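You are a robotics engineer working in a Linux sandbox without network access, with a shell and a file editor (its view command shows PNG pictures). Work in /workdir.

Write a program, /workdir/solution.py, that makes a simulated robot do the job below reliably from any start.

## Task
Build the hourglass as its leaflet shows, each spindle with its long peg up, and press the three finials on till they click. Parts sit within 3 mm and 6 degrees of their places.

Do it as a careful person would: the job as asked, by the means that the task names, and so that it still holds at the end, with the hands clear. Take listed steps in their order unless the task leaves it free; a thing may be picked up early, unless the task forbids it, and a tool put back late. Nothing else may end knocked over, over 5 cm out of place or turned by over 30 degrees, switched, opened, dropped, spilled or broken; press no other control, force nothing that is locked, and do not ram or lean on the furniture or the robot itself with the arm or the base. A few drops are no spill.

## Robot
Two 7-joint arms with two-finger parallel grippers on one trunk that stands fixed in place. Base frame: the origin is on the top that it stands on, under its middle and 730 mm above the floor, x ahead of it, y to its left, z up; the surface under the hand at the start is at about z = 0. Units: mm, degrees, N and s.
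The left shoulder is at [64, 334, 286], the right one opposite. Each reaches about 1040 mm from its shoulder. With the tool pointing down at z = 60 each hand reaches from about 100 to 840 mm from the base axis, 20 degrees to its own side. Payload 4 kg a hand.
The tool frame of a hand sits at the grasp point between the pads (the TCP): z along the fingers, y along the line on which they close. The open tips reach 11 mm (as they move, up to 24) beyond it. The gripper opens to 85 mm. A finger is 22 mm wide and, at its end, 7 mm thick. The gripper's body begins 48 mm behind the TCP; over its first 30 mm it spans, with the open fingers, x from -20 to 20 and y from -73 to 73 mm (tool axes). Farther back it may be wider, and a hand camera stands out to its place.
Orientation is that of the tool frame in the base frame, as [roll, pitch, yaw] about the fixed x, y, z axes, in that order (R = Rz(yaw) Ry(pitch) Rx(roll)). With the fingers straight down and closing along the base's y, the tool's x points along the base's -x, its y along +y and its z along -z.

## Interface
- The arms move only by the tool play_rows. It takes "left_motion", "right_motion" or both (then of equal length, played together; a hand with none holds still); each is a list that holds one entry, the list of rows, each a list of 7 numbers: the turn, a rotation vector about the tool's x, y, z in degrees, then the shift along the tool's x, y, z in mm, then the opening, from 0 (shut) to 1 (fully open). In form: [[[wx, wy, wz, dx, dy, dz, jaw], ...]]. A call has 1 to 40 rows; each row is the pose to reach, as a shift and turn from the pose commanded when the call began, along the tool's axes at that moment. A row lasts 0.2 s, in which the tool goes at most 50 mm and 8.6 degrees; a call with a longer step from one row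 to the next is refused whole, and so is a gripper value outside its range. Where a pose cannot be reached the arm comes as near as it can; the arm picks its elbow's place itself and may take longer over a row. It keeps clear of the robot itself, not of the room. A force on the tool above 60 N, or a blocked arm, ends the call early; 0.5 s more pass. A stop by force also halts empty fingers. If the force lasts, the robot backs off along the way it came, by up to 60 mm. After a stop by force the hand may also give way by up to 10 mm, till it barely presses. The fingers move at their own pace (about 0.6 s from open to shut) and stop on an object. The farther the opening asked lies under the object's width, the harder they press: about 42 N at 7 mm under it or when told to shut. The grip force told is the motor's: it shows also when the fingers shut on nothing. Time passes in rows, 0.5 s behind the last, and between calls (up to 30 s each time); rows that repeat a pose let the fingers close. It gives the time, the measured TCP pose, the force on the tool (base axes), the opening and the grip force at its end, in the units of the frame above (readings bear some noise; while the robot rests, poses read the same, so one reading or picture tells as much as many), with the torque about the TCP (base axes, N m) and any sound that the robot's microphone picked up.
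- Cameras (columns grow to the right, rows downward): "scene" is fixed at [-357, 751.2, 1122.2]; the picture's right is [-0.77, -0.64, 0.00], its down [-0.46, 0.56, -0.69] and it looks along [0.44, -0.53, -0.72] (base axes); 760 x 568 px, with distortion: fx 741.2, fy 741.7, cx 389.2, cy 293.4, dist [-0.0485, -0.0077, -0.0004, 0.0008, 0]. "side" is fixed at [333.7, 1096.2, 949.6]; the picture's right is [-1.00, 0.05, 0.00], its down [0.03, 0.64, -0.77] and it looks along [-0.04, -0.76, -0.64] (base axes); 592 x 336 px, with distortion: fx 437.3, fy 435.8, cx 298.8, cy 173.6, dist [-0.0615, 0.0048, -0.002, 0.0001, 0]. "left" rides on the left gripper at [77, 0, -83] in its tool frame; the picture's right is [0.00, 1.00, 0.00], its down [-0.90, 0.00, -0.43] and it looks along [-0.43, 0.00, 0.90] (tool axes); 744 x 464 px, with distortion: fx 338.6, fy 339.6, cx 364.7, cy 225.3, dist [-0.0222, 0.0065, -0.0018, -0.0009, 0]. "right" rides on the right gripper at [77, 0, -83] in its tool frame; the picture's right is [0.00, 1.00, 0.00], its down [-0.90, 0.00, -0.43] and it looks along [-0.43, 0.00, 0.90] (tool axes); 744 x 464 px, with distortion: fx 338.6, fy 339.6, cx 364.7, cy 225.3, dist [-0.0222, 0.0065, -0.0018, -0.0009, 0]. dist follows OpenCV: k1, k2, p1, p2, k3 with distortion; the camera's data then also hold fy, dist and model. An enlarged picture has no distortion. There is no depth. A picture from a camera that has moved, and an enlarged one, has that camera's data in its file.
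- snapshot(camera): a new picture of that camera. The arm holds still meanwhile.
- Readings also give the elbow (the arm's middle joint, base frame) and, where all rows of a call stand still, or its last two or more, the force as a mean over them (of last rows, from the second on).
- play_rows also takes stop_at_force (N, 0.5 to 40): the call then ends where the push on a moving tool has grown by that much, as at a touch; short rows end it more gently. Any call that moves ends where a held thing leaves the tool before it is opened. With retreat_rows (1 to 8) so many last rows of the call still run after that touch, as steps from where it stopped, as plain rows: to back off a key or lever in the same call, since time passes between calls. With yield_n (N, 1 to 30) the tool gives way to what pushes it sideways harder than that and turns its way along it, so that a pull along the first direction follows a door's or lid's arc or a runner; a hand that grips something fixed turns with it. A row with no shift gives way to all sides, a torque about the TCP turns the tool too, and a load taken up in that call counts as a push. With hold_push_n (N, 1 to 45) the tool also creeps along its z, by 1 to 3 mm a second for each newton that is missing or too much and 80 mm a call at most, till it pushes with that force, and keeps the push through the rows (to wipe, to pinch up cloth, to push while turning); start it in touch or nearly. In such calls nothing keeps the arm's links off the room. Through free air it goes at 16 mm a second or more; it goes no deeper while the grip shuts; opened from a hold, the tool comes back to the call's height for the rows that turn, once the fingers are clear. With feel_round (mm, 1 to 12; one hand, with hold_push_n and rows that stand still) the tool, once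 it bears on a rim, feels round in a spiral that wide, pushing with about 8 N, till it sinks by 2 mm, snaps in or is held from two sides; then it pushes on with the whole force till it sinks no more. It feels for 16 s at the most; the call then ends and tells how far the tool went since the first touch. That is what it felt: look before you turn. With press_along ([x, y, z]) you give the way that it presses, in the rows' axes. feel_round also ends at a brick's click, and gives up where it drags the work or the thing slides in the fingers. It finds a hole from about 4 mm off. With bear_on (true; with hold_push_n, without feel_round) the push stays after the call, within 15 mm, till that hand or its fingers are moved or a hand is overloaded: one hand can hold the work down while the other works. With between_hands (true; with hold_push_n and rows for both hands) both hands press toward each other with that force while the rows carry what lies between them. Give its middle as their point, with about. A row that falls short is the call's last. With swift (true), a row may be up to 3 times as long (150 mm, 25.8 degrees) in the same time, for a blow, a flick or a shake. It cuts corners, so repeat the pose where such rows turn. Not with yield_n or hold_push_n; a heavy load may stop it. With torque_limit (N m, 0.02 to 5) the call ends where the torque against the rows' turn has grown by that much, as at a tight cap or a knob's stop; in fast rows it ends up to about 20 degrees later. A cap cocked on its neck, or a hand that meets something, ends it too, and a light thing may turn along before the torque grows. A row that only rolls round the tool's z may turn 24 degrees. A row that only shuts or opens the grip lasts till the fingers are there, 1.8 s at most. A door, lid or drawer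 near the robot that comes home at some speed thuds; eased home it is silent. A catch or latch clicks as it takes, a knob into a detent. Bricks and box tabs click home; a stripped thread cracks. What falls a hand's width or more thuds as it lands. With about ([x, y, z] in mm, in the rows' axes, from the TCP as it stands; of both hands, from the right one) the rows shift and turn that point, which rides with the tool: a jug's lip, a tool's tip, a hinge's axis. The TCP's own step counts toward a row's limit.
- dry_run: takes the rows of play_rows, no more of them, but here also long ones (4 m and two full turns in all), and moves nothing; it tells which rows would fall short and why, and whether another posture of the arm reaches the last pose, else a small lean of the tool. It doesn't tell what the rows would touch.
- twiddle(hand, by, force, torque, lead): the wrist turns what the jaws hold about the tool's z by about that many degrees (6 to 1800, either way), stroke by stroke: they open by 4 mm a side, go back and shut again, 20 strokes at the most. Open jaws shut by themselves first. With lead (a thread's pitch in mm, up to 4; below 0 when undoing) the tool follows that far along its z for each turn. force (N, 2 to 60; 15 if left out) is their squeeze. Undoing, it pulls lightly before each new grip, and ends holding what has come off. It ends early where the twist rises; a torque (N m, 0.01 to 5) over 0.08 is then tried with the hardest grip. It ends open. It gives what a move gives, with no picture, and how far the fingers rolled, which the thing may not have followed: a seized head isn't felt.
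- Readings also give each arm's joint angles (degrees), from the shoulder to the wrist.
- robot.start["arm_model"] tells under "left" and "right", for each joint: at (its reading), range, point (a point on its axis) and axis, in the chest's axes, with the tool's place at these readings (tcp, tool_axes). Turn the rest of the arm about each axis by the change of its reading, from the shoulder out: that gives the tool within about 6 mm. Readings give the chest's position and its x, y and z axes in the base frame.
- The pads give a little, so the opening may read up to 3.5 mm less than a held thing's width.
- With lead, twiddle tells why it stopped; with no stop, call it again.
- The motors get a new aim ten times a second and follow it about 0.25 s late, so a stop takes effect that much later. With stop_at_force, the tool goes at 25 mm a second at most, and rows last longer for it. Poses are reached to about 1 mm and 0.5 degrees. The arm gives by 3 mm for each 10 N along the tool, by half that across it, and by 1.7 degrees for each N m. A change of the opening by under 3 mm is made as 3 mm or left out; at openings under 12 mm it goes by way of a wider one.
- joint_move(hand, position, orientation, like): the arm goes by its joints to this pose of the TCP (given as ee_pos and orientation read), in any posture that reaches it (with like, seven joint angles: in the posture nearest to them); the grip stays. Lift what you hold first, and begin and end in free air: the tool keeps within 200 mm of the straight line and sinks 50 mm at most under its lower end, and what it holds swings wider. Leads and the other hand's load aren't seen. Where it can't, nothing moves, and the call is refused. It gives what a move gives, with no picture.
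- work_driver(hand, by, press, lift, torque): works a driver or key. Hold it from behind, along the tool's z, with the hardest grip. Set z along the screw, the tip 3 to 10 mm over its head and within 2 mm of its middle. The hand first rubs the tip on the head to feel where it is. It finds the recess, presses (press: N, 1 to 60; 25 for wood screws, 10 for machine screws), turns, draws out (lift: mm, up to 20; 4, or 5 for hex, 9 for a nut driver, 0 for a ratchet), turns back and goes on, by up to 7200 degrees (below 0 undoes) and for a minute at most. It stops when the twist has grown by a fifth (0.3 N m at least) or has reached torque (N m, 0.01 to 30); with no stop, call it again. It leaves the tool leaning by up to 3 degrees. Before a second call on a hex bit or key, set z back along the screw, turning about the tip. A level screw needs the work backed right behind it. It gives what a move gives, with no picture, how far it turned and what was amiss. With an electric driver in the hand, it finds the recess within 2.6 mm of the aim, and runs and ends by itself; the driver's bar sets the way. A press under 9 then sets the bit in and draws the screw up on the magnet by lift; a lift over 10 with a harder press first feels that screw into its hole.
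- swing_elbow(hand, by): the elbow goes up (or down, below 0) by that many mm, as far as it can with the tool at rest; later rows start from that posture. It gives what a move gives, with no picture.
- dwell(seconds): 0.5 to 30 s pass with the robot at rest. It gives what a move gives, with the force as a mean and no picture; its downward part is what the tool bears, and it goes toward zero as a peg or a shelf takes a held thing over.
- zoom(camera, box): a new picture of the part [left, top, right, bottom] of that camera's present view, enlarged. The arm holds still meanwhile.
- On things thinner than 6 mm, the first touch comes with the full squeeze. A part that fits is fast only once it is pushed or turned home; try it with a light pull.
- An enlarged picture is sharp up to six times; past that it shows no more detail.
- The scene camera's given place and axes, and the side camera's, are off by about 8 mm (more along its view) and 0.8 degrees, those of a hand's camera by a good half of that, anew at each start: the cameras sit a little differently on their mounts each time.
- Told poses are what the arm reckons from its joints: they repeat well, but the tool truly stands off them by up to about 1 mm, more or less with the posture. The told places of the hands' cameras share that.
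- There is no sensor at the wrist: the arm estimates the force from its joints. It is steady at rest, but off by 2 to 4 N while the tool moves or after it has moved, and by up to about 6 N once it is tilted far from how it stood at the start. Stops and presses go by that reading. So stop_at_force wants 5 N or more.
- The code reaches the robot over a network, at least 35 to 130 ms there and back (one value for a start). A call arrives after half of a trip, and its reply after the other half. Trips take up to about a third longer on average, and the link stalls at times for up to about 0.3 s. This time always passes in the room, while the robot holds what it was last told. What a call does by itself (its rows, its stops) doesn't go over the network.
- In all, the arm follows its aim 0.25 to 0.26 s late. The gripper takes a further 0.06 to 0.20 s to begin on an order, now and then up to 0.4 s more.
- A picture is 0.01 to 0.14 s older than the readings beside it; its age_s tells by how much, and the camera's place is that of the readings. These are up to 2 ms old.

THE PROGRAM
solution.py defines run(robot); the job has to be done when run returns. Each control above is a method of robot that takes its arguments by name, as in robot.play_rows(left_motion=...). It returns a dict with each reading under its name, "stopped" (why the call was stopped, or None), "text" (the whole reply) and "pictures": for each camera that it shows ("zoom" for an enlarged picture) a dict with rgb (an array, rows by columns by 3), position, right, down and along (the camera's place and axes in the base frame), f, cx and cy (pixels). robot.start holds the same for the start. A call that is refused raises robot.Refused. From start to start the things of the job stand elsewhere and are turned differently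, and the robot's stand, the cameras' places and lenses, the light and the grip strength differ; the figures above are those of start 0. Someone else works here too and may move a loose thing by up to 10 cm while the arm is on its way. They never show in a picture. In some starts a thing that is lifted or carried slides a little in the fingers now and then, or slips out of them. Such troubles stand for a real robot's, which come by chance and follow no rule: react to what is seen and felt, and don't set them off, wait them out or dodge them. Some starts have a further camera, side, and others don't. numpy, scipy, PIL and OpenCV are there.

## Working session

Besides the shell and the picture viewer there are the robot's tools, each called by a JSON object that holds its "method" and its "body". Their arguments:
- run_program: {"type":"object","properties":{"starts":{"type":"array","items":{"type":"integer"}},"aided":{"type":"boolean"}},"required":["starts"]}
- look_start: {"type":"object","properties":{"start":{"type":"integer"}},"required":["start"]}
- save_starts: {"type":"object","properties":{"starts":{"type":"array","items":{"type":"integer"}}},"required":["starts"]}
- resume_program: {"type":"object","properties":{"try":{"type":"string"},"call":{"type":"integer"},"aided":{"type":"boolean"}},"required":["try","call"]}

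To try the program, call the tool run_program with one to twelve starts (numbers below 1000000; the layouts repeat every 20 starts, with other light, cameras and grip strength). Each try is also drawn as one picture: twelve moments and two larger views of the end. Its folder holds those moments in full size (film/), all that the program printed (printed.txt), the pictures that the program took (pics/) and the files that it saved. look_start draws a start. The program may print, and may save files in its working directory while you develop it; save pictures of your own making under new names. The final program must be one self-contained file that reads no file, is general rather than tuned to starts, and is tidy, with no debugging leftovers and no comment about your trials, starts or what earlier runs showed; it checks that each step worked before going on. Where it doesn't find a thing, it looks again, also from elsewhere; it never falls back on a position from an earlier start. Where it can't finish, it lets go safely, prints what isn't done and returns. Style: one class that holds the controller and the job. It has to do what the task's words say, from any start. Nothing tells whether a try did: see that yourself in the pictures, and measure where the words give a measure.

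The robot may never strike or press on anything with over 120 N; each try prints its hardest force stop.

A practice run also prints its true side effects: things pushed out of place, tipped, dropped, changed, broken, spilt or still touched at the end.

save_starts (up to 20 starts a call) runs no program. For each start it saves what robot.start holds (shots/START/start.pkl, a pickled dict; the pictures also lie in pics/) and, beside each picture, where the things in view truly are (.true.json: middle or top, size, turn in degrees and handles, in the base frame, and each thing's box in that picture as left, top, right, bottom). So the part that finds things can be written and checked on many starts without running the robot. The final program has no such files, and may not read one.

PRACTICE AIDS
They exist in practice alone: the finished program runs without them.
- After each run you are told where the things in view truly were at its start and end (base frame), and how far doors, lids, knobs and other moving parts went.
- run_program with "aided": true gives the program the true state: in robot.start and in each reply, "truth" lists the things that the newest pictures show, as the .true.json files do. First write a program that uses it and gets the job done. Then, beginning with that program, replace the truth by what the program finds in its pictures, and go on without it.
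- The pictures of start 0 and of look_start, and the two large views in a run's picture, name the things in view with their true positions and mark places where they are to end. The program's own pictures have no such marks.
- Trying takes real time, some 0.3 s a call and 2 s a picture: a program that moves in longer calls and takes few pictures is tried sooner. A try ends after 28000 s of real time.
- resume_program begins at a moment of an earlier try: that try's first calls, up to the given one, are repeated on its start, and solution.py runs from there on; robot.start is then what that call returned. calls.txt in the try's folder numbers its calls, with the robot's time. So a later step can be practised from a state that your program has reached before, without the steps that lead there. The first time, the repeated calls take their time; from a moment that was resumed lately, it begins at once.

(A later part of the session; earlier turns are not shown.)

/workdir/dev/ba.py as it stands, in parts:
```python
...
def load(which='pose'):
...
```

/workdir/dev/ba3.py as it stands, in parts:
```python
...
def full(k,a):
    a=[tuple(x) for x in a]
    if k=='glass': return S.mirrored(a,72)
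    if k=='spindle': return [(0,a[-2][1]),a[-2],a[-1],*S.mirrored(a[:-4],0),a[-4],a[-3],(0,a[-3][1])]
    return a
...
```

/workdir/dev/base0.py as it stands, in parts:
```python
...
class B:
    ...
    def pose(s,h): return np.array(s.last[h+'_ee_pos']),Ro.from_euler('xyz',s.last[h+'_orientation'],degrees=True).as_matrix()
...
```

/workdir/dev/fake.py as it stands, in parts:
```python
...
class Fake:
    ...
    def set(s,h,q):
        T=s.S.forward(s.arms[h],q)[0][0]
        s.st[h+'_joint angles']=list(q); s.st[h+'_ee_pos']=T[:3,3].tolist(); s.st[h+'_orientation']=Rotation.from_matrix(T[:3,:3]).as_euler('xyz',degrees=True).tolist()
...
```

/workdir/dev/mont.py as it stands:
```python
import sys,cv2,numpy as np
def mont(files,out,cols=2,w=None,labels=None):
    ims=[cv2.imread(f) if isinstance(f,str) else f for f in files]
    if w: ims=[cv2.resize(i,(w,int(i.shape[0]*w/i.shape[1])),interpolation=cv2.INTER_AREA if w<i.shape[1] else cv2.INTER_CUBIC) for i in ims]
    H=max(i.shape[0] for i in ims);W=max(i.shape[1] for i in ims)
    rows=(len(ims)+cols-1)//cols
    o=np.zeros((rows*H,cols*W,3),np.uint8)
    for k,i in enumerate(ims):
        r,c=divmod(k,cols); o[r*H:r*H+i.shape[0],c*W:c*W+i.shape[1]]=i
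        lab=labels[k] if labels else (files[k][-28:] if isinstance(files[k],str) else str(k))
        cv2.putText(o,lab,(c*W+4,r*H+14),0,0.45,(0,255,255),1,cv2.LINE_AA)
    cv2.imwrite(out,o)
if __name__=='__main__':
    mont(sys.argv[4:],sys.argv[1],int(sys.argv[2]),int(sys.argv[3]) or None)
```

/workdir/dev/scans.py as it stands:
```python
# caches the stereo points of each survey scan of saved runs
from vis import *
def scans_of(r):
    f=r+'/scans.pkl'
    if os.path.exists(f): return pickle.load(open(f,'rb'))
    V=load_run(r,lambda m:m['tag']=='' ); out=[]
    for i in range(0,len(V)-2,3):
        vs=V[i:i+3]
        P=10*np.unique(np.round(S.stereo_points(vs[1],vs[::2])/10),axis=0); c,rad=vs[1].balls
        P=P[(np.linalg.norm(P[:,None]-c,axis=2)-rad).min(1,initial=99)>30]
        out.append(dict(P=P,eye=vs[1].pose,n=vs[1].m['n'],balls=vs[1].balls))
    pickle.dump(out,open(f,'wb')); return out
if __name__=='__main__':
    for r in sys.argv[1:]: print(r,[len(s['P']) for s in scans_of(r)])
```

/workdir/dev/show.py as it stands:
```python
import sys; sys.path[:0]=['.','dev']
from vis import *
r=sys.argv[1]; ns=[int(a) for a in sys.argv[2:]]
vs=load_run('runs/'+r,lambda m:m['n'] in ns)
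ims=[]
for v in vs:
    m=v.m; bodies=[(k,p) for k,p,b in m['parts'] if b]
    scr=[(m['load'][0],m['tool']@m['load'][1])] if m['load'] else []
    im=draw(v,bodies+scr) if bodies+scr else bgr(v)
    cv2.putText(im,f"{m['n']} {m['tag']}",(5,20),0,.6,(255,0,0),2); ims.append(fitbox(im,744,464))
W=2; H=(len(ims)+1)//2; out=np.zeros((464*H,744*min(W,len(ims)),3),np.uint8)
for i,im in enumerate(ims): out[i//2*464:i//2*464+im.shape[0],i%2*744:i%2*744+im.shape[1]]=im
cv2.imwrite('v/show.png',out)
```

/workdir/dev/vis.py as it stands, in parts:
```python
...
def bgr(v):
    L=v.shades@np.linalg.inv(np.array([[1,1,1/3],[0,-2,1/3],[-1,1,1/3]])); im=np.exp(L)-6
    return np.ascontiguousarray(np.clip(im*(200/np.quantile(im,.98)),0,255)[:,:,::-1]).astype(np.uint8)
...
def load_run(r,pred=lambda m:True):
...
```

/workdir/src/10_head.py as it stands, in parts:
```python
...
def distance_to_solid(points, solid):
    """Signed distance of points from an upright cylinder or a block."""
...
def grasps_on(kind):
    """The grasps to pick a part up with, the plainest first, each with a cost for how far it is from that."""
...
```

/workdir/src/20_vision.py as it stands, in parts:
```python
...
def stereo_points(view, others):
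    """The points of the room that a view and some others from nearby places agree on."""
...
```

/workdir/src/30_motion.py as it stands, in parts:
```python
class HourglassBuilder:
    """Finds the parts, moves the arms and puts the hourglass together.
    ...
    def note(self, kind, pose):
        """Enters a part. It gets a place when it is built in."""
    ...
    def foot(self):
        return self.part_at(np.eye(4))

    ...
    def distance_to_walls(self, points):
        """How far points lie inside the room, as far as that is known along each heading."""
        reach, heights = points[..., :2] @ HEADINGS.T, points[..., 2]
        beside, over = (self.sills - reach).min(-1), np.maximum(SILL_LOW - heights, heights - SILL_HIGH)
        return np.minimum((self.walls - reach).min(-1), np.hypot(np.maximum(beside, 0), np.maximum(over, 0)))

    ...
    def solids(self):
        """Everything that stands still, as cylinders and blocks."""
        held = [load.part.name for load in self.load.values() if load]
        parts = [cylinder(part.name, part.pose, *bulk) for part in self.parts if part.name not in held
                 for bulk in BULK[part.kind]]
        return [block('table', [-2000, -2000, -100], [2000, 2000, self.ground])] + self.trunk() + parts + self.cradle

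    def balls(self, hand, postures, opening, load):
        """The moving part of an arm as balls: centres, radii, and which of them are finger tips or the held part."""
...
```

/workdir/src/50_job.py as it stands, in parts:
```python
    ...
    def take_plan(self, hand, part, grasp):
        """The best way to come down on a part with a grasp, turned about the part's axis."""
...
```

```bash
cd /workdir; cat dev/t13.py; cat > /tmp/a.py <<'E'
import sys; sys.path[:0]=['.','dev']
from vis import *
r='runs/015_start30'
vs=load_run(r,lambda m:m['n']<28)
print([v.m['n'] for v in vs])
for k in range(3):
    views=vs[3*k:3*k+3]
    pts=10*np.unique(np.round(S.stereo_points(views[1],views[::2])/10),axis=0)
    ind=(pts[:,2]>-20)&(pts[:,2]<390)&(np.linalg.norm(pts[:,:2]-views[1].pose[:2,3],axis=1)<800)
    spots=np.unique(pts[ind,:2],axis=0)
    for h in (36,39,42,45,48):
        H=np.array([np.cos(np.radians(h)),np.sin(np.radians(h))]); rr=np.sort(spots@H)
        print(k,h,rr[[-1,-5,-20,-50,-100,-200]])
    H=np.array([.707,.707]); hi=pts[(pts[:,2]>380)]; print('high',len(hi),np.quantile(hi[:,:2]@H,[0,.02,.1,.5,1]) if len(hi) else '')
    far=pts[ind][np.argsort(pts[ind,:2]@H)[-30:]]; print(far[::4])
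d=pickle.load(open(r+'/moves.pkl','rb')); print(d['walls'][51:60],d['sills'][51:60])
for m in d['moves']:
    if m[0] in(27,28): print(m)
mont([bgr(vs[i]) for i in (1,4,7)],'v/a.png',2,744)
E
python /tmp/a.py
```

```text
# the survey, replayed offline
from scans import *
from fake import Fake
TRUE={0:(0,700,800),1:(0,750,850),2:(0,750,800),3:(0,650,850),4:(0,750,900),5:(0,750,1100),8:(45,550,1150),11:(0,750,850),13:(0,750,950),14:(0,750,1250)}
r=sys.argv[1]; s=int(r.split('start')[1]); B=S.HourglassBuilder(Fake(S,s%20)); V=load_run(r,lambda m:m['tag']==''); T=true_parts(s%20)
scans=[V[i:i+3] for i in range(0,len(V)-2,3)]; h,d,e=TRUE[s%20]; i,j=(h+123)//3,(h+33)//3; row=[f'{B.walls[i]-d:.0f}/{B.sills[i]-d+80:.0f}']
for vs in scans: B.map_room(vs); row.append(f'{B.walls[i]-d:.0f}')
out=f"{r[5:]} wall {' '.join(row)} side {B.walls[j]-e:.0f}"
rec=B.recognise; F=[]
def keep(*a): f=rec(*a); F.extend(f); return f
B.recognise=keep
for stage in range(1+os.path.exists(r+'/corr.pkl')):
    if stage: B.correction={h:c['old'] for h,c in pickle.load(open(r+'/corr.pkl','rb')).items()}
    del F[:]; t=time.process_time(); B.take_stock(scans); out+=f'\n   {time.process_time()-t:.0f}s'
    for p in sorted(B.parts,key=lambda p:p.kind):
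        e=min((S.centre_of(k,q)-S.centre_of(p.kind,p.pose) for k,q in T if k==p.kind),key=np.linalg.norm); out+=f' {p.kind[:2]} {np.linalg.norm(e):.0f}'+('!' if abs(e[2])>.01 else '')
    for k,q in T:
        if k in S.DISCS: out+=f' |{k}'+''.join(f" {max([f.evidence for f in F if f.kind==o and np.linalg.norm(f.pose[:2,3]-q[:2,3])<25],default=0):.0f}" for o in S.DISCS)
    out+=' '+' '.join(B.missing())
print(out)
[7, 9, 11, 14, 16, 18, 22, 24, 26]
0 36 [1098.48 1090.39 1072.76 1046.28  606.63  551.32]
0 39 [1088.85 1081.08 1063.68 1035.93  593.25  552.58]
0 42 [1076.23 1068.8  1052.46 1021.96  579.68  553.72]
0 45 [1060.66 1053.59 1039.45 1004.09  565.69  551.54]
0 48 [1042.92 1035.49 1019.89  986.43  560.5   541.2 ]
high 8 [487.83 488.82 492.78 494.9  509.04]
[[930. 530.  80.]
 [970. 490.  80.]
 [920. 550.  70.]
 [930. 540.  80.]
 [940. 530.  80.]
 [980. 500.  80.]
 [960. 530.  80.]
 [970. 530.  70.]]
1 36 [726.1  712.13 696.71 676.8  571.   500.96]
1 39 [676.79 662.73 650.9  632.4  531.75 467.72]
1 42 [625.63 611.54 603.37 586.25 492.67 433.24]
1 45 [572.76 565.69 551.54 537.4  452.55 403.05]
1 48 [519.02 512.33 504.9  490.04 413.44 368.79]
high 0 
[[1120. -330.   -0.]
 [1060. -270.   80.]
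 [1100. -310.  -10.]
 [1110. -320.   10.]
 [1110. -320.   20.]
 [ 980. -190.  150.]
 [1130. -330.   30.]
 [1020. -220.   60.]]
2 36 [604.42 594.12 583.82 567.64 545.51 452.29]
2 39 [595.49 587.72 577.37 565.54 542.95 437.44]
2 42 [584.92 579.   571.57 561.15 539.6  422.11]
2 45 [572.76 572.76 565.69 551.54 530.33 410.12]
2 48 [571.6  565.68 558.25 546.35 524.79 397.69]
high 0 
[[550. 250.  20.]
 [550. 250.  70.]
 [530. 270.  40.]
 [520. 290. 230.]
 [580. 230. 190.]
 [580. 230. 200.]
 [530. 280. 190.]
 [500. 310. 110.]]
[1068.7  1064.95 1057.76 1048.68 1037.46 1024.45 1004.89  983.63  960.42] [988.7  984.95 977.76 968.68 957.46 944.45 924.89 903.63 880.42]
(27, 'joint_move', 'left', array([ 51.6,  10.4,  -1.5,  80.9,  12.3,  82.4, -22.7]), array([ 17. ,   7.2,   1.5,  71.8,   8.4,  99.5, -37.4]), 85.5, 39.1)
(28, 'joint_move', 'left', array([ 17. ,   7.2,   1.5,  71.8,   8.4,  99.5, -37.4]), array([119.2, -11.5,  99.5,  75.3,  14.2,  98.7, -21. ]), 87.0, 44.1)
```

View /workdir/v/a.png

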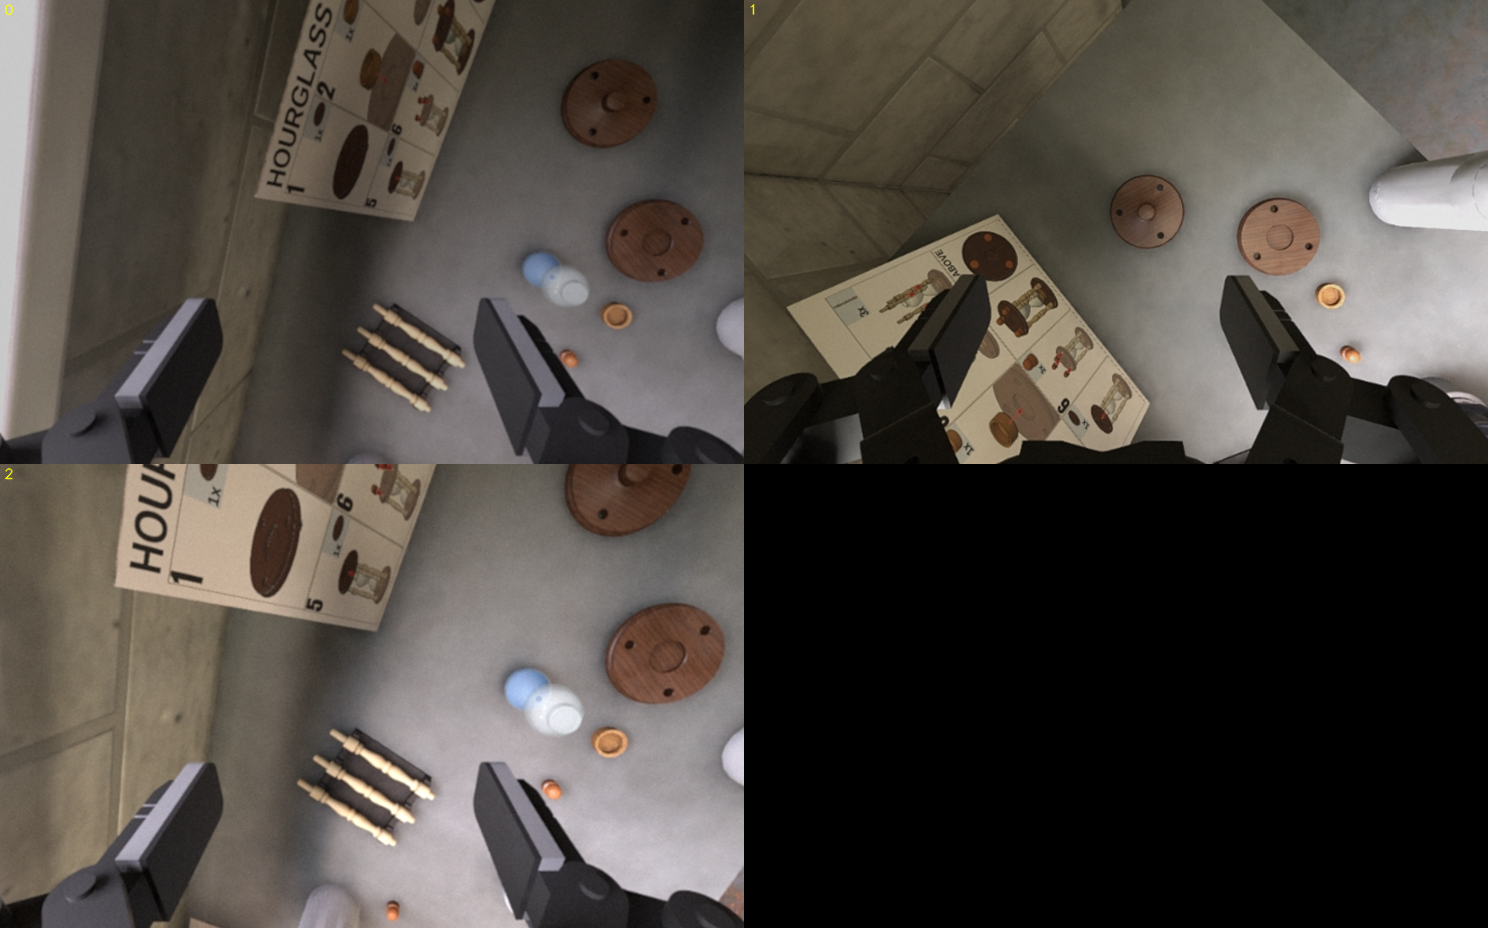

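```bash
cd /workdir; sed -n 1,3p runs/015_start30/calls.txt | cut -c1-300; grep -n -i 'refus' runs/015_start30/calls.txt | head -8 | cut -c1-400; sed -n 258,272p runs/015_start30/calls.txt | cut -c1-300; grep -c REFUSED runs/01[2-5]*/log.txt | grep -v ':0'; grep -h REFUSED runs/01[2-5]*/log.txt | cut -c1-100 | sort | uniq -c
```

```text
1 1.2 s play_rows
2 2.0 s play_rows
3 3.2 s play_rows
258 594.7 s joint_move
259 596.5 s joint_move
260 597.9 s joint_move
261 599.4 s joint_move
262 613.0 s joint_move
263 614.6 s joint_move
264 617.2 s joint_move
265 618.4 s joint_move
266 620.5 s joint_move
267 622.2 s joint_move
268 626.6 s joint_move
runs/012_start13/log.txt:2
runs/012_start4/log.txt:1
runs/013_start8/log.txt:1
runs/014_start11/log.txt:2
runs/014_start5/log.txt:1
runs/014_start8/log.txt:2
runs/015_start24/log.txt:2
runs/015_start26/log.txt:2
runs/015_start30/log.txt:74
runs/015_start35/log.txt:1
     88    REFUSED joint_move it found no way there; nothing moved
```

```bash
cd /workdir; grep -n -m1 -B32 -A32 'does not go in' runs/015_start36/log.txt | cut -c1-200
```

```text
281-   lowered, left [0.51 0.02 1.52]
282-  #269 pr t554 296.2 -154.4 171.7 F 0.8 1.0 -0.6 w 29.6 (3s)
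283-  #270 pr t555 296.4 -153.9 247.5 F 0.6 0.1 -0.5 w 29.6 (2s)
284-   HOSTS spindle share 0.56 n 359 moved [ 0.19 -0.17  0.17] -0.0 off [-0.  -0.2  0.4] yaw -0.0 tilt 0.0/0
285-   PLACED spindle True share 0.71 n 548 tilt 0.2 off [0.5 0.  0.6] tilt 0.2/0
286-> fetch top
287-> take right top 15
288-  #272 jr t559 321.6 -214.6 262.7 F 1.8 0.6 1.4 w 29.6 (4s)
289-  #273 jr t561 331.9 -285.4 224.3 F 0.2 0.3 -0.4 w 29.6 (2s)
290-  #274 jr t563 289.6 -448.0 116.9 F 1.5 1.0 0.1 w 29.6 (2s)
291-  #275 pr t564 289.8 -447.9 117.5 F 1.5 1.3 0.0 w 45.6 (1s)
292-   PART top shares 0.72 0.72 moved [0.12 1.6  0.  ] off [1.  0.2 0. ] yaw 0.5 tilt 0.0/0
293-  #277 pr t565 290.3 -445.1 117.4 F 1.2 1.1 0.3 w 45.6 (1s)
294-  #278 pr t568 289.2 -446.1 66.8 F 1.5 0.8 0.6 w 45.6 (2s)
295-  #279 pr t569 290.6 -446.0 66.8 F 1.3 1.4 0.5 w 45.6 (1s)
296-  #280 pr t571 289.0 -445.9 43.0 F 0.5 0.8 -0.2 w 45.6 (2s)
297-   lowered, left [-0.97 -0.08  0.7 ]
298-  #281 pr t573 289.5 -445.5 43.1 F 0.7 1.3 -0.4 w 28.1 (2s)
299-  #282 pr t574 289.9 -445.6 98.4 F 0.3 1.5 -1.7 w 28.1 (2s)
300-> insert right
301-  #283 jr t578 353.9 -310.6 259.2 F 1.0 -0.1 -1.5 w 27.7 (5s)
302-  #284 jr t580 355.6 -203.2 286.6 F 2.2 0.2 -2.2 w 27.7 (3s)
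303-  #285 jr t581 356.2 -203.2 256.5 F 1.4 0.3 -1.2 w 27.7 (2s)
304-  #286 pr t582 356.2 -203.2 256.2 F 1.5 0.0 -1.4 w 27.7 (1s)
305-   LOAD top share 0.67 best 0.67 n 420 moved [-1.02  0.28  4.14] 1.1 off [ 0.9  0.4 -0. ] yaw -6.1 tilt 1.1/1
306-   HOSTS top share 0.60 n 1251 moved [ 0.52 -0.52 -0.28] -0.3 off [ 0.3 -0.5 -0. ] yaw -0.3 tilt 0.0/0
307-  #289 pr t586 339.3 -161.6 239.3 F 0.9 0.6 -2.3 w 27.7 (5s)
308-  #290 pr t587 340.0 -162.4 241.8 F 1.1 0.9 -1.9 w 27.7 (1s)
309-  #291 pr t588 341.1 -161.1 234.9 F 2.1 1.2 1.2 w 27.7 (4s) stopped in row 5 (right hand): the force on the tool changed by as much as was asked; the commanded pose now l
310-   lowered, left [ 1.02  0.51 25.69]
311-  #292 pr t606 338.9 -161.5 234.5 F 2.5 1.0 7.0 w 27.7 (52s) the right tool went since the first touch: [-1.8, -0.1, -0.5]
312-  #293 pr t607 338.6 -162.0 256.3 F 1.9 1.5 -1.5 w 27.7 (2s)
313:Setback: the top does not go in.
314-> insert right
315-  #294 jr t608 355.9 -203.8 260.2 F 1.6 2.0 -1.5 w 27.7 (2s)
316-  #295 pr t609 355.7 -203.4 260.0 F 1.5 1.9 -1.4 w 27.7 (1s)
317-   LOAD top share 0.67 best 0.67 n 424 moved [-0.27 -0.23 -0.23] 0.8 off [ 0.9  0.4 -0. ] yaw -6.2 tilt 0.8/1
318-   HOSTS top share 0.59 n 1285 moved [-0.04  0.03 -0.01] -0.1 off [ 0.3 -0.5 -0.1] yaw -0.3 tilt 0.0/0
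319-  #298 pr t613 340.0 -161.9 239.8 F 1.1 -0.5 -1.0 w 27.7 (6s)
320-  #299 pr t614 340.1 -162.7 240.7 F 0.7 -1.1 -1.2 w 27.7 (1s)
321-  #300 pr t616 341.2 -161.8 234.5 F 0.2 0.1 -0.1 w 27.7 (4s) stopped in row 5 (right hand): the force on the tool changed by as much as was asked; the commanded pose now l
322-   lowered, left [ 1.03 -0.02 25.53]
323-  #301 pr t633 338.9 -160.8 234.2 F 0.8 0.1 7.1 w 27.7 (51s) the right tool went since the first touch: [-2.4, 0.9, -0.1]
324-  #302 pr t634 339.7 -162.5 257.0 F 0.3 0.8 -1.9 w 27.7 (3s)
325-Setback: the top does not go in.
326-> insert right
327-  #303 jr t635 355.7 -204.2 259.6 F -0.4 1.1 -2.9 w 27.7 (2s)
328-  #304 pr t636 355.7 -204.1 259.7 F -0.6 1.1 -2.5 w 27.7 (1s)
329-   LOAD top share 0.66 best 0.66 n 423 moved [-0.19 -0.13 -0.07] 0.8 off [ 0.7  0.  -0.3] yaw -5.2 tilt 0.7/1
330-   HOSTS top share 0.58 n 1283 moved [-0.08 -0.18  0.03] 0.0 off [ 0.2 -0.7 -0. ] yaw -0.3 tilt 0.0/0
331-  #307 pr t640 340.4 -162.5 239.7 F 0.2 1.3 -1.2 w 27.7 (5s)
332-  #308 pr t641 339.8 -162.0 239.7 F 0.4 2.2 -1.5 w 27.7 (2s)
333-  #309 pr t643 340.8 -162.1 234.5 F 0.8 1.1 0.5 w 27.7 (4s) stopped in row 5 (right hand): the force on the tool changed by as much as was asked; the commanded pose now l
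334-   lowered, left [ 0.65  0.14 25.56]
335-  #310 pr t660 339.8 -164.2 234.4 F 2.2 1.3 6.8 w 27.7 (52s) the right tool went since the first touch: [-0.7, -2.5, 0.0]
336-  #311 pr t661 340.1 -162.9 257.0 F 1.3 0.7 -1.6 w 27.7 (2s)
337-Setback: the top does not go in.
338-> insert right
339-  #312 jr t663 355.8 -204.7 260.3 F 0.3 1.5 -2.6 w 27.7 (2s)
340-  #313 pr t664 355.8 -204.6 259.8 F 0.4 1.4 -2.3 w 27.7 (1s)
341-   LOAD top share 0.67 best 0.67 n 424 moved [-0.07  0.03 -0.02] 0.3 off [ 0.1  0.9 -0.2] yaw -5.2 tilt 0.4/1
342-   HOSTS top share 0.59 n 1283 moved [0.19 0.11 0.  ] 0.0 off [ 0.4 -0.6 -0. ] yaw -0.3 tilt 0.0/0
343-  #316 pr t668 339.6 -162.1 239.4 F -0.4 -0.2 -1.9 w 27.7 (4s)
344-  #317 pr t669 340.2 -162.9 240.6 F -0.2 0.1 -1.7 w 27.7 (1s)
345-  #318 pr t670 341.0 -162.1 234.9 F 0.7 0.2 -1.2 w 27.7 (3s) stopped in row 5 (right hand): the force on the tool changed by as much as was asked; the commanded pose now l
```

```bash
cd /workdir; python dev/show.py 015_start36 287 288; grep -h 'LOAD top' runs/01[2-5]*/log.txt | awk '!s[$4 $6 $8]++' | cut -c1-150 | head -40; grep -n -B14 -A50 'top has slipped' runs/015_start27/log.txt | cut -c1-170 | grep -v ' [jp][lr] t.*w 85' | head -70
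```

```text
   LOAD top share 0.80 best 0.80 n 361 moved [-0.55  0.38  0.94] 0.3 off [-0.  -0.5 -0.9] yaw 0.2 tilt 0.5/0
   LOAD top share 0.83 best 0.83 n 346 moved [-0.72  0.26  0.86] 0.2 off [ 0.2  0.1 -1. ] yaw 0.2 tilt 0.1/0
   LOAD top share 0.83 best 0.83 n 421 moved [ 0.2  -0.09 -0.34] 0.2 off [ 1.  -0.9  0.1] yaw -0.2 tilt 0.3/0
   LOAD top share 0.83 best 0.83 n 419 moved [-0.34 -0.36  1.08] 0.4 off [-0.6 -0.1 -0.8] yaw -0.9 tilt 0.5/0
   LOAD top share 0.81 best 0.81 n 349 moved [-0.21 -0.57 -0.56] 0.1 off [ 0.5 -1.4  0.7] yaw 0.1 tilt 0.1/0
   LOAD top share 0.69 best 0.69 n 423 moved [1.78 0.33 3.42] 0.5 off [0.7 0.8 0. ] yaw -0.3 tilt 0.6/0
   LOAD top share 0.85 best 0.85 n 416 moved [-1.11 -0.08  0.38] 0.1 off [ 0.8 -0.5 -1.2] yaw -0.4 tilt 0.0/0
   LOAD top share 0.85 best 0.85 n 394 moved [-0.13 -0.28  0.59] 0.1 off [-0.3  0.7 -0.6] yaw 0.6 tilt 0.2/0
   LOAD top share 0.82 best 0.82 n 359 moved [-0.2  -0.23  0.36] 0.5 off [ 0.4  0.6 -0.3] yaw 0.5 tilt 0.4/0
   LOAD top share 0.69 best 0.69 n 415 moved [-0.43  0.29  0.45] 0.0 off [ 0.1  0.3 -0.3] yaw -3.7 tilt 0.2/0
   LOAD top share 0.84 best 0.84 n 351 moved [-0.54 -0.21  0.52] 0.3 off [-0.1 -0.1 -0.8] yaw -0.2 tilt 0.4/0
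   LOAD top share 0.83 best 0.83 n 350 moved [-0.01 -0.02  0.  ] 0.1 off [-0.6 -0.  -0.4] yaw -0.0 tilt 0.2/0
   LOAD top share 0.86 best 0.86 n 351 moved [-0.14 -0.25  0.17] 0.2 off [ 0.3 -0.1  0.1] yaw 0.3 tilt 0.3/0
   LOAD top share 0.68 best 0.68 n 408 moved [ 1.1  -1.03 -0.51] 0.1 off [ 0.7 -1.1  0.4] yaw 2.8 tilt 0.3/0
   LOAD top share 0.84 best 0.84 n 378 moved [ 0.44 -0.16 -0.93] 0.3 off [ 0.6 -0.4  0.8] yaw -0.4 tilt 0.3/0
   LOAD top share 0.67 best 0.67 n 420 moved [-1.02  0.28  4.14] 1.1 off [ 0.9  0.4 -0. ] yaw -6.1 tilt 1.1/1
   LOAD top share 0.67 best 0.67 n 424 moved [-0.27 -0.23 -0.23] 0.8 off [ 0.9  0.4 -0. ] yaw -6.2 tilt 0.8/1
   LOAD top share 0.66 best 0.66 n 423 moved [-0.19 -0.13 -0.07] 0.8 off [ 0.7  0.  -0.3] yaw -5.2 tilt 0.7/1
   LOAD top share 0.61 best 0.61 n 423 moved [-0.4  -0.58 -0.77] 1.4 off [ 0.7  0.5 -0.1] yaw -6.1 tilt 1.5/3
   LOAD top share 0.67 best 0.67 n 423 moved [-0.13  0.37  0.03] 0.5 off [ 0.1 -0.1 -0. ] yaw -6.0 tilt 0.7/1
   LOAD top share 0.68 best 0.68 n 424 moved [-0.02  0.03 -0.02] 0.1 off [0.9 0.2 0. ] yaw -5.6 tilt 0.2/0
   LOAD top share 0.68 best 0.68 n 423 moved [-0.05  0.01 -0.01] 0.2 off [ 0.9  0.4 -0.1] yaw -5.1 tilt 0.4/1
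   LOAD top share 0.67 best 0.67 n 426 moved [-0.23 -0.27 -0.28] 0.9 off [ 0.1  0.4 -0.7] yaw -5.1 tilt 0.9/1
   LOAD top share 0.68 best 0.68 n 425 moved [-0.06  0.15 -0.06] 0.3 off [ 0.5  0.5 -0.5] yaw -5.8 tilt 0.2/0
   LOAD top share 0.68 best 0.68 n 427 moved [-0.18 -0.04 -0.14] 0.6 off [ 0.9  0.9 -0.1] yaw -5.9 tilt 0.7/1
   LOAD top share 0.67 best 0.67 n 422 moved [-0.18 -0.09 -0.02] 0.7 off [ 0.3  0.4 -0.1] yaw -5.9 tilt 0.6/1
   LOAD top share 0.68 best 0.68 n 422 moved [-0.18  0.03 -0.04] 0.7 off [ 0.4  0.5 -0. ] yaw -5.8 tilt 0.5/1
   LOAD top share 0.69 best 0.69 n 425 moved [-0.07  0.06 -0.04] 0.3 off [0.8 1.1 0.1] yaw -5.8 tilt 0.4/0
   LOAD top share 0.70 best 0.70 n 425 moved [-0.06 -0.04  0.01] 0.2 off [-0.1  1.  -0.4] yaw -6.2 tilt 0.2/0
   LOAD top share 0.78 best 0.78 n 410 moved [-0.54  0.48 -0.56] 0.1 off [ 1.1 -0.6  0.7] yaw 0.0 tilt 0.3/0
   LOAD top share 0.81 best 0.81 n 355 moved [0.1  0.14 0.48] 0.5 off [ 0.4 -0.5 -0.9] yaw 0.4 tilt 0.5/0
   LOAD top share 0.80 best 0.80 n 355 moved [-0.04  0.01  0.05] 0.1 off [ 0.1 -0.5  0.1] yaw -0.2 tilt 0.3/1
   LOAD top share 0.81 best 0.81 n 353 moved [0.15 0.24 0.41] 0.1 off [ 0.2 -0.1 -0.4] yaw -0.4 tilt 0.2/0
286-  #268 jr t556 402.2 -59.9 117.1 F -0.8 -0.5 0.2 w 29.2 (1s)
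287-  #269 pr t557 401.3 -60.7 117.5 F -0.6 -0.5 0.4 w 45.2 (1s)
288-   PART top shares 0.71 0.71 moved [-0.5  -0.09  0.  ] off [0.  0.7 0. ] yaw -0.2 tilt 0.0/0
289-  #271 pr t558 400.8 -59.7 117.2 F -0.3 -0.4 0.3 w 45.2 (2s)
290-  #272 pr t561 401.3 -60.3 67.0 F -0.2 0.0 1.6 w 45.2 (3s)
291-  #273 pr t562 401.4 -60.4 66.8 F -0.2 0.2 1.9 w 45.2 (1s)
292-  #274 pr t564 400.5 -60.5 43.2 F -1.7 -0.8 1.0 w 45.2 (3s)
293-   lowered, left [-0.54 -0.2   0.9 ]
294-  #275 pr t566 400.5 -60.6 43.3 F -1.9 -0.4 1.2 w 27.2 (3s)
295-  #276 pr t567 400.7 -60.5 98.5 F -1.3 -0.6 -0.5 w 27.2 (3s)
296-> insert right
297-  #277 jr t570 396.7 -118.7 250.8 F -1.6 0.7 -1.3 w 27.2 (4s)
298-  #278 jr t572 347.9 -227.7 289.3 F -0.7 -0.6 -1.0 w 27.2 (4s)
299-  #279 jr t573 306.6 -271.0 257.4 F -0.6 0.2 0.3 w 0.0 (4s) stopped (right hand): the held thing left the tool; the commanded pose is now the measured one
300:Setback: the top has slipped out of the right hand.
301-> fetch top
302-> search top
303-> park left
304-  #280 jl t574 439.9 430.0 399.9 F -0.2 -0.5 -0.3 w 40.0 (3s)
305-> park right
306-  #281 jr t577 239.7 -430.4 399.8 F -1.0 -0.1 0.9 w 0.0 (4s)
307-  #282 jr t580 210.0 -258.4 363.4 F -0.7 0.5 0.7 w 0.0 (5s)
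311-   HOSTS top share 0.59 n 3285 moved [-0.46 -0.2  -0.06] 0.1 off [-0.8  0.5  0.2] yaw -0.2 tilt 0.0/0
312-   PLACED top False share 0.23 n 1466 tilt 1.9 off [  1.4  45.5 -20.1] yaw -0.0 tilt 1.9/0
317-   HOSTS top share 0.46 n 3947 moved [ 1.72  0.37 -0.28] 0.2 off [ 1.4  1.  -0.1] yaw -0.2 tilt 0.1/0
318-   PLACED top False share 0.19 n 1468 tilt 1.0 off [  3.1  46.1 -22. ] yaw -0.1 tilt 1.0/0
319-  #296 jl t610 461.5 16.0 239.9 F -1.2 -1.1 0.4 w 40.0 (7s)
323-   HOSTS top share 0.64 n 4681 moved [1.02 0.29 0.01] 0.1 off [0.7 1.  0.2] yaw -0.2 tilt 0.1/0
324-   PLACED top False share 0.25 n 1367 tilt 0.7 off [  2.5  45.8 -21.1] yaw -0.1 tilt 0.7/0
329-   HOSTS top share 0.62 n 3470 moved [-0.69 -1.06  0.12] -0.0 off [-1.  -0.4  0.4] yaw -0.3 tilt 0.1/0
330-   PLACED top False share 0.22 n 516 tilt 1.2 off [  0.7  44.6 -20.1] yaw -0.2 tilt 1.2/0
335-   HOSTS top share 0.50 n 823 moved [1.41 0.58 0.19] 0.4 off [1.1 1.2 0.4] yaw 0.1 tilt 0.1/0
336-   PLACED top False share 0.21 n 1465 tilt 0.9 off [  3.1  45.9 -20.7] yaw 0.4 tilt 0.9/0
342-   HOSTS top share 0.60 n 4640 moved [ 1.28 -1.35 -0.38] -0.4 off [ 0.9 -0.7 -0.2] yaw -0.7 tilt 0.1/0
343-   PLACED top False share 0.34 n 1042 tilt 1.4 off [  3.   44.7 -22. ] yaw -0.3 tilt 1.4/0
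348-   HOSTS top share 0.58 n 4717 moved [ 1.2  -0.43 -0.11] 0.0 off [0.9 0.2 0.1] yaw -0.3 tilt 0.1/0
349-   PLACED top False share 0.28 n 1498 tilt 0.7 off [  2.8  45.  -20.5] yaw -0.2 tilt 0.7/0
```

View /workdir/v/show.png

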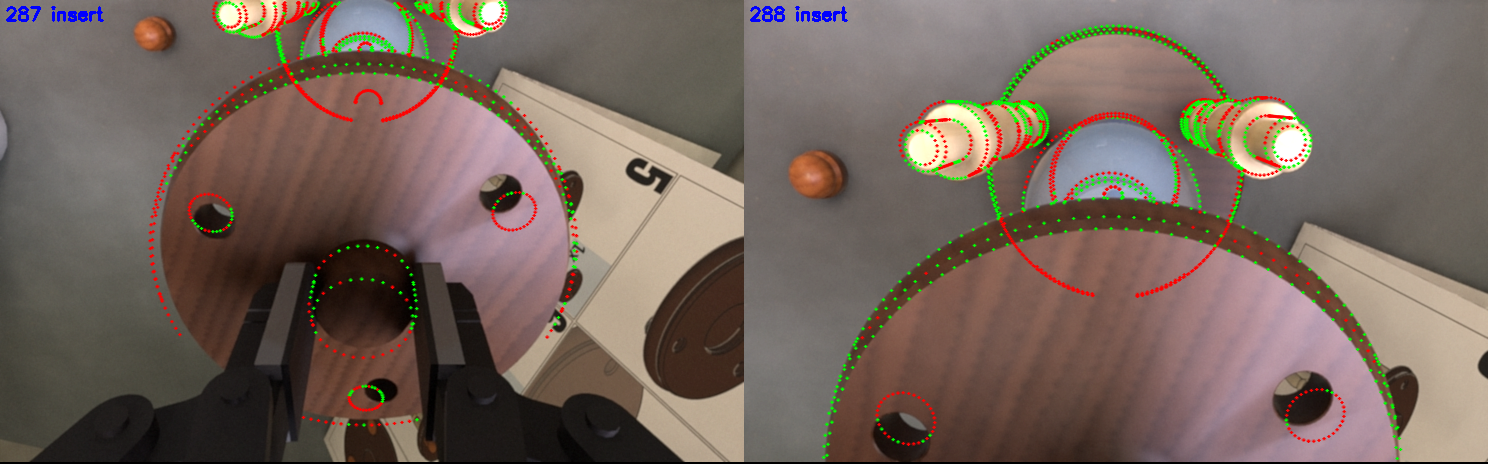

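View /workdir/runs/015_start27/film.png

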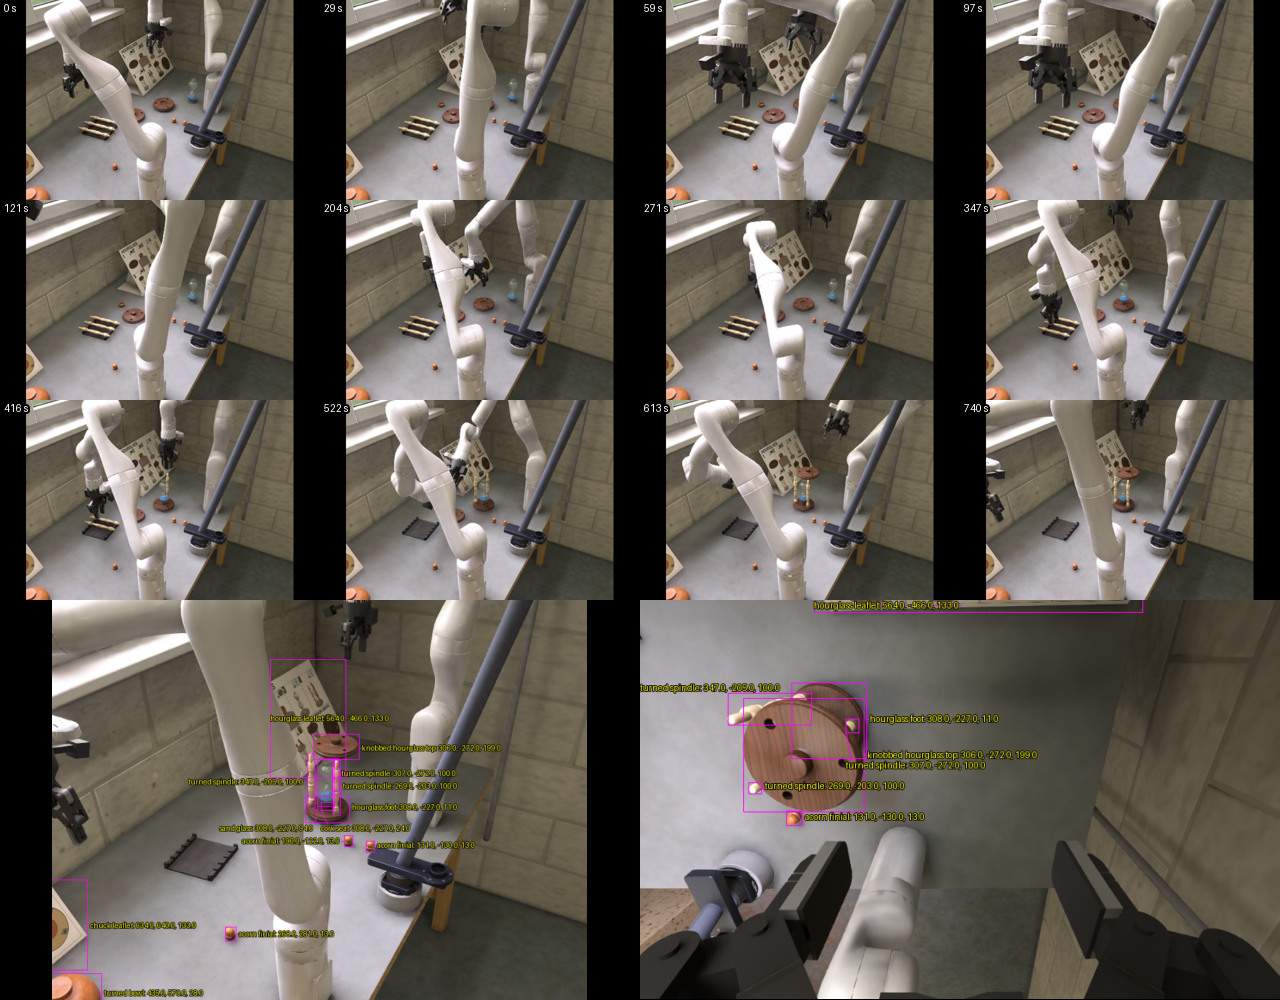

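```bash
cd /workdir; cat > dev/state.py <<'E'
"""Rebuilds the controller's state at the end (or at call n) of a logged run, on the kinematic stand-in."""
from vis import *
from fake import Fake
from scipy.spatial import cKDTree
def rebuild(r,n=10**9,cls=None):
    r='runs/'+r; s=int(r.split('start')[1]); F=Fake(S,s%20); B=(cls or S.HourglassBuilder)(F)
    d=pickle.load(open(r+'/moves.pkl','rb')); meta=[m for m in pickle.load(open(r+'/meta.pkl','rb')) if m['n']<=n]
    B.walls,B.sills,B.cloud=d['walls'],d['sills'],d['cloud']; B.clutter=cKDTree(d['clutter']) if d['clutter'] is not None else None
    for m in d['moves']:
        if m[0]<=n: F.set(m[2],m[4]); F.st[m[2]+'_width']=m[5]; B.jaw[m[2]]=min(m[5],85)
    B.state.update(F.st)
    first=next(m for m in meta if m['tag'] not in('','calibrate','park'))
    for k,p,b in first['parts']:
        if k=='spindle': B.note(k,p)
    B.parts=[]; cr=list(B.cradle)
    for k,p,b in meta[-1]['parts']: B.note(k,p).built=b
    B.cradle=cr; foot=B.foot()
    for p in B.parts:
        if p.built and p is not foot: p.place=min((pl for k,pl in S.LEAFLET if k==p.kind),key=lambda pl:np.linalg.norm((foot.pose@pl-p.pose)[:3,3]))
    B.meta,B.moves=meta,d['moves']
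    return B
def why(B,hand,postures,opening,load=None,touch=()):
    c,r,tips=B.balls(hand,postures,opening,load); out={'walls':(B.distance_to_walls(c)-r)}
    for so in B.solids():
        if load and so[0]==load.part.name: continue
        g=S.distance_to_solid(c,so)-r
        if so[0] in touch: g[:,tips]=999
        if so[0]==hand: g[:,:8]=999
        out[so[0]]=np.minimum(out.get(so[0],999),g)
    if B.clutter: out['clutter']=B.clutter.query(c)[0]-r-8
    own=np.full(c.shape[:2],999.); own[:,12:]=(np.linalg.norm(c[:,12:,None]-c[:,None,:3],axis=3)-r[12:,None]-r[:3]).min(2); out['own']=own
    return [sorted((round(g[i].min()),k,int(g[i].argmin())) for k,g in out.items())[:3] for i in range(len(c))]
E
cat > /tmp/a.py <<'E'
import sys; sys.path[:0]=['.','dev']
from state import *
for r,kind in(('015_start21','spindle'),('015_start26','finial')):
    B=rebuild(r); print(r,[(p.name,p.pose[:3,3].round()) for p in B.parts if p.place is None and p.kind==kind])
    part=[p for p in B.parts if p.place is None and p.kind==kind][0]
    cl=B.clearance
    for hand in S.HANDS:
        rec=[]
        def spy(h,P,o,l,touch=(),other=None):
            g=cl(h,P,o,l,touch,other); gg=g.reshape(-1,3).min(1); i=gg.argmax(); j=3*i+g[3*i:3*i+3].argmin(); rec.append((gg[i],why(B,h,P[j],o,l,touch)[0])); return g
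        B.clearance=spy
        for c,g in S.grasps_on(kind): B.take_plan(hand,part,g)
        print(hand,len(rec),sorted(rec,key=lambda x:-x[0])[:3])
    d=B.clutter.data; near=d[np.linalg.norm(d-part.pose[:3,3],axis=1)<200]; print(len(near),near[::max(len(near)//12,1)])
B=rebuild('015_start30',261)
for m in B.moves:
    if 257<m[0]<262: print(m[0],m[4],why(B,'right',m[4],18))
E
python /tmp/a.py; grep -n 'noted' runs/015_start27/log.txt | tail -2
```

```text
015_start21 [('spindle 7', array([350., -89.,  92.])), ('spindle 8', array([511., 168.,  21.]))]
left 0 []
right 0 []
10 [[ 530.  -50.   50.]
 [ 530.  -40.   50.]
 [ 540. -110.   50.]
 [ 540. -100.   50.]
 [ 540.  -90.   50.]
 [ 540.  -70.   50.]
 [ 540.  -60.   50.]
 [ 540.  -50.   50.]
 [ 540.  -50.   60.]
 [ 540.  -40.   60.]]
015_start26 [('finial 12', array([539., 130.,   0.])), ('finial 13', array([125., 273.,   0.]))]
left 18 [(np.float64(14.903227835490707), [(15, 'finial 12', 25), (24, 'table', 25), (97, 'clutter', 29)]), (np.float64(14.68066472645917), [(15, 'finial 12', 28), (28, 'table', 25), (78, 'clutter', 24)]), (np.float64(14.680664726459163), [(15, 'finial 12', 28), (28, 'table', 28), (76, 'walls', 9)])]
right 25 [(np.float64(14.903227835490782), [(15, 'finial 12', 28), (17, 'top 8', 11), (24, 'table', 25)]), (np.float64(14.90322783549064), [(15, 'finial 12', 28), (17, 'top 8', 11), (24, 'table', 25)]), (np.float64(14.903227835490618), [(15, 'finial 12', 28), (17, 'top 8', 11), (24, 'table', 25)])]
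268 [[490.   0.  50.]
 [510. -40.  50.]
 [510.  10.  80.]
 [520. -20. 100.]
 [530. -30.  70.]
 [530.   0.  90.]
 [540. -20. 110.]
 [550. -40. 100.]
 [550. -10. 130.]
 [560. -20.  70.]
 [560.  20. 130.]
 [580. -50.  50.]
 [590. -20. 100.]]
258 [ 116.9   -0.5  130.7  115.8  -31.4   84.2 -149.9] [[(106, 'own', 21), (118, 'right', 21), (138, 'glass 13', 35)]]
259 [ 104.9   23.5  126.4  125.9  -30.3   86.2 -142.1] [[(54, 'own', 21), (60, 'right', 21), (75, 'glass 13', 38)]]
260 [ 101.8   34.2  126.3  131.2  -29.1   86.1 -139.4] [[(32, 'own', 21), (35, 'right', 21), (46, 'glass 13', 38)]]
261 [  98.9   37.9  126.9  131.9  -29.5   88.2 -135.5] [[(25, 'own', 21), (32, 'right', 21), (44, 'glass 13', 38)]]
110:   noted finial 20 [ 193.34 -120.72   12.5 ] off [ 3.3  1.3 -0.5] tilt 0.0/0
372:   noted top 21 [434.43 566.55  13.1 ] off [ 128.2  837.3 -178. ] yaw 59.0 tilt 9.3/0
```

```bash
cd /workdir; cat > /tmp/a.py <<'E'
import sys; sys.path[:0]=['.','dev']
from state import *
for r,kind in(('015_start21','spindle'),('015_start26','finial')):
    B=rebuild(r)
    part=[p for p in B.parts if p.place is None and p.kind==kind][-1]
    cl=B.clearance
    for hand in S.HANDS:
        rec=[]
        def spy(h,P,o,l,touch=(),other=None):
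            g=cl(h,P,o,l,touch,other); gg=g.reshape(-1,3).min(1); i=gg.argmax(); j=3*i+g[3*i:3*i+3].argmin(); rec.append((round(gg[i],1),why(B,h,P[j],o,l,touch)[0])); return g
        B.clearance=spy
        for c,g in S.grasps_on(kind): B.take_plan(hand,part,g)
        print(hand,len(rec),sorted(rec,key=lambda x:-x[0])[:3])
    d=B.clutter.data; near=d[np.linalg.norm(d-part.pose[:3,3],axis=1)<130]; print(len(near),near[::max(len(near)//12,1)].tolist())
# own gaps of accepted postures
import glob
rows=[]
for r in sorted(glob.glob('runs/01[2-5]_*')):
    if not os.path.exists(r+'/moves.pkl'): continue
    B=S.HourglassBuilder(Fake(S,int(r.split('start')[1])%20)); B.walls+=5000; B.sills+=5000; B.ground=-500
    for m in pickle.load(open(r+'/moves.pkl','rb'))['moves']:
        if m[1]=='joint_move': w=why(B,m[2],m[4],min(m[5],85))[0]; rows.append((w[0],r[5:],m[0]))
for row in sorted(rows)[:25]: print(row)
E
python /tmp/a.py
```

```text
left 18 [(np.float64(-11.2), [(-11, 'clutter', 38), (42, 'spindle 8', 25), (45, 'cradle', 25)]), (np.float64(-11.2), [(-11, 'clutter', 29), (42, 'spindle 8', 28), (45, 'cradle', 28)]), (np.float64(-12.1), [(-12, 'clutter', 28), (21, 'cradle', 25), (22, 'spindle 8', 25)])]
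right 18 [(np.float64(-11.2), [(-11, 'clutter', 38), (42, 'spindle 8', 25), (45, 'cradle', 25)]), (np.float64(-11.2), [(-11, 'clutter', 29), (42, 'spindle 8', 28), (45, 'cradle', 28)]), (np.float64(-12.1), [(-12, 'clutter', 28), (21, 'cradle', 25), (22, 'spindle 8', 25)])]
88 [[450.0, 220.0, 60.0], [470.0, 200.0, 60.0], [480.0, 210.0, 60.0], [490.0, 230.0, 50.0], [500.0, 230.0, 50.0], [520.0, 180.0, 60.0], [530.0, 180.0, 60.0], [540.0, 180.0, 60.0], [550.0, 190.0, 60.0], [560.0, 190.0, 60.0], [570.0, 180.0, 60.0], [590.0, 160.0, 60.0], [600.0, 180.0, 60.0]]
left 9 [(np.float64(6.6), [(7, 'left', 35), (15, 'finial 13', 28), (23, 'top 8', 18)]), (np.float64(6.6), [(7, 'left', 35), (15, 'finial 13', 28), (23, 'top 8', 18)]), (np.float64(6.6), [(7, 'left', 35), (15, 'finial 13', 28), (23, 'top 8', 18)])]
right 37 [(np.float64(6.6), [(7, 'left', 35), (15, 'finial 13', 25), (23, 'top 8', 18)]), (np.float64(6.6), [(7, 'left', 35), (15, 'finial 13', 25), (23, 'top 8', 18)]), (np.float64(6.6), [(7, 'left', 35), (15, 'finial 13', 25), (23, 'top 8', 18)])]
0 []
((11, 'left', 22), '014_start5', 369)
((14, 'left', 22), '014_start3', 381)
((21, 'right', 27), '015_start36', 133)
((22, 'right', 23), '015_start35', 329)
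((22, 'stand', 5), '015_start26', 236)
((23, 'stand', 22), '014_start8', 330)
((24, 'right', 23), '015_start29', 368)
((25, 'own', 21), '015_start30', 261)
((27, 'right', 23), '014_start3', 289)
((27, 'stand', 5), '015_start30', 65)
((29, 'right', 23), '015_start29', 143)
((29, 'right', 38), '015_start38', 159)
((30, 'right', 18), '015_start37', 189)
((30, 'right', 21), '012_start1', 133)
((31, 'own', 21), '015_start30', 266)
((32, 'own', 21), '015_start30', 260)
((32, 'own', 24), '014_start8', 41)
((32, 'right', 21), '015_start29', 141)
((32, 'stand', 5), '012_start8', 172)
((32, 'stand', 5), '015_start26', 123)
((32, 'stand', 6), '013_start0', 136)
((33, 'right', 22), '015_start29', 162)
((33, 'right', 27), '015_start36', 155)
((33, 'stand', 5), '012_start8', 158)
((34, 'right', 18), '015_start30', 183)
```

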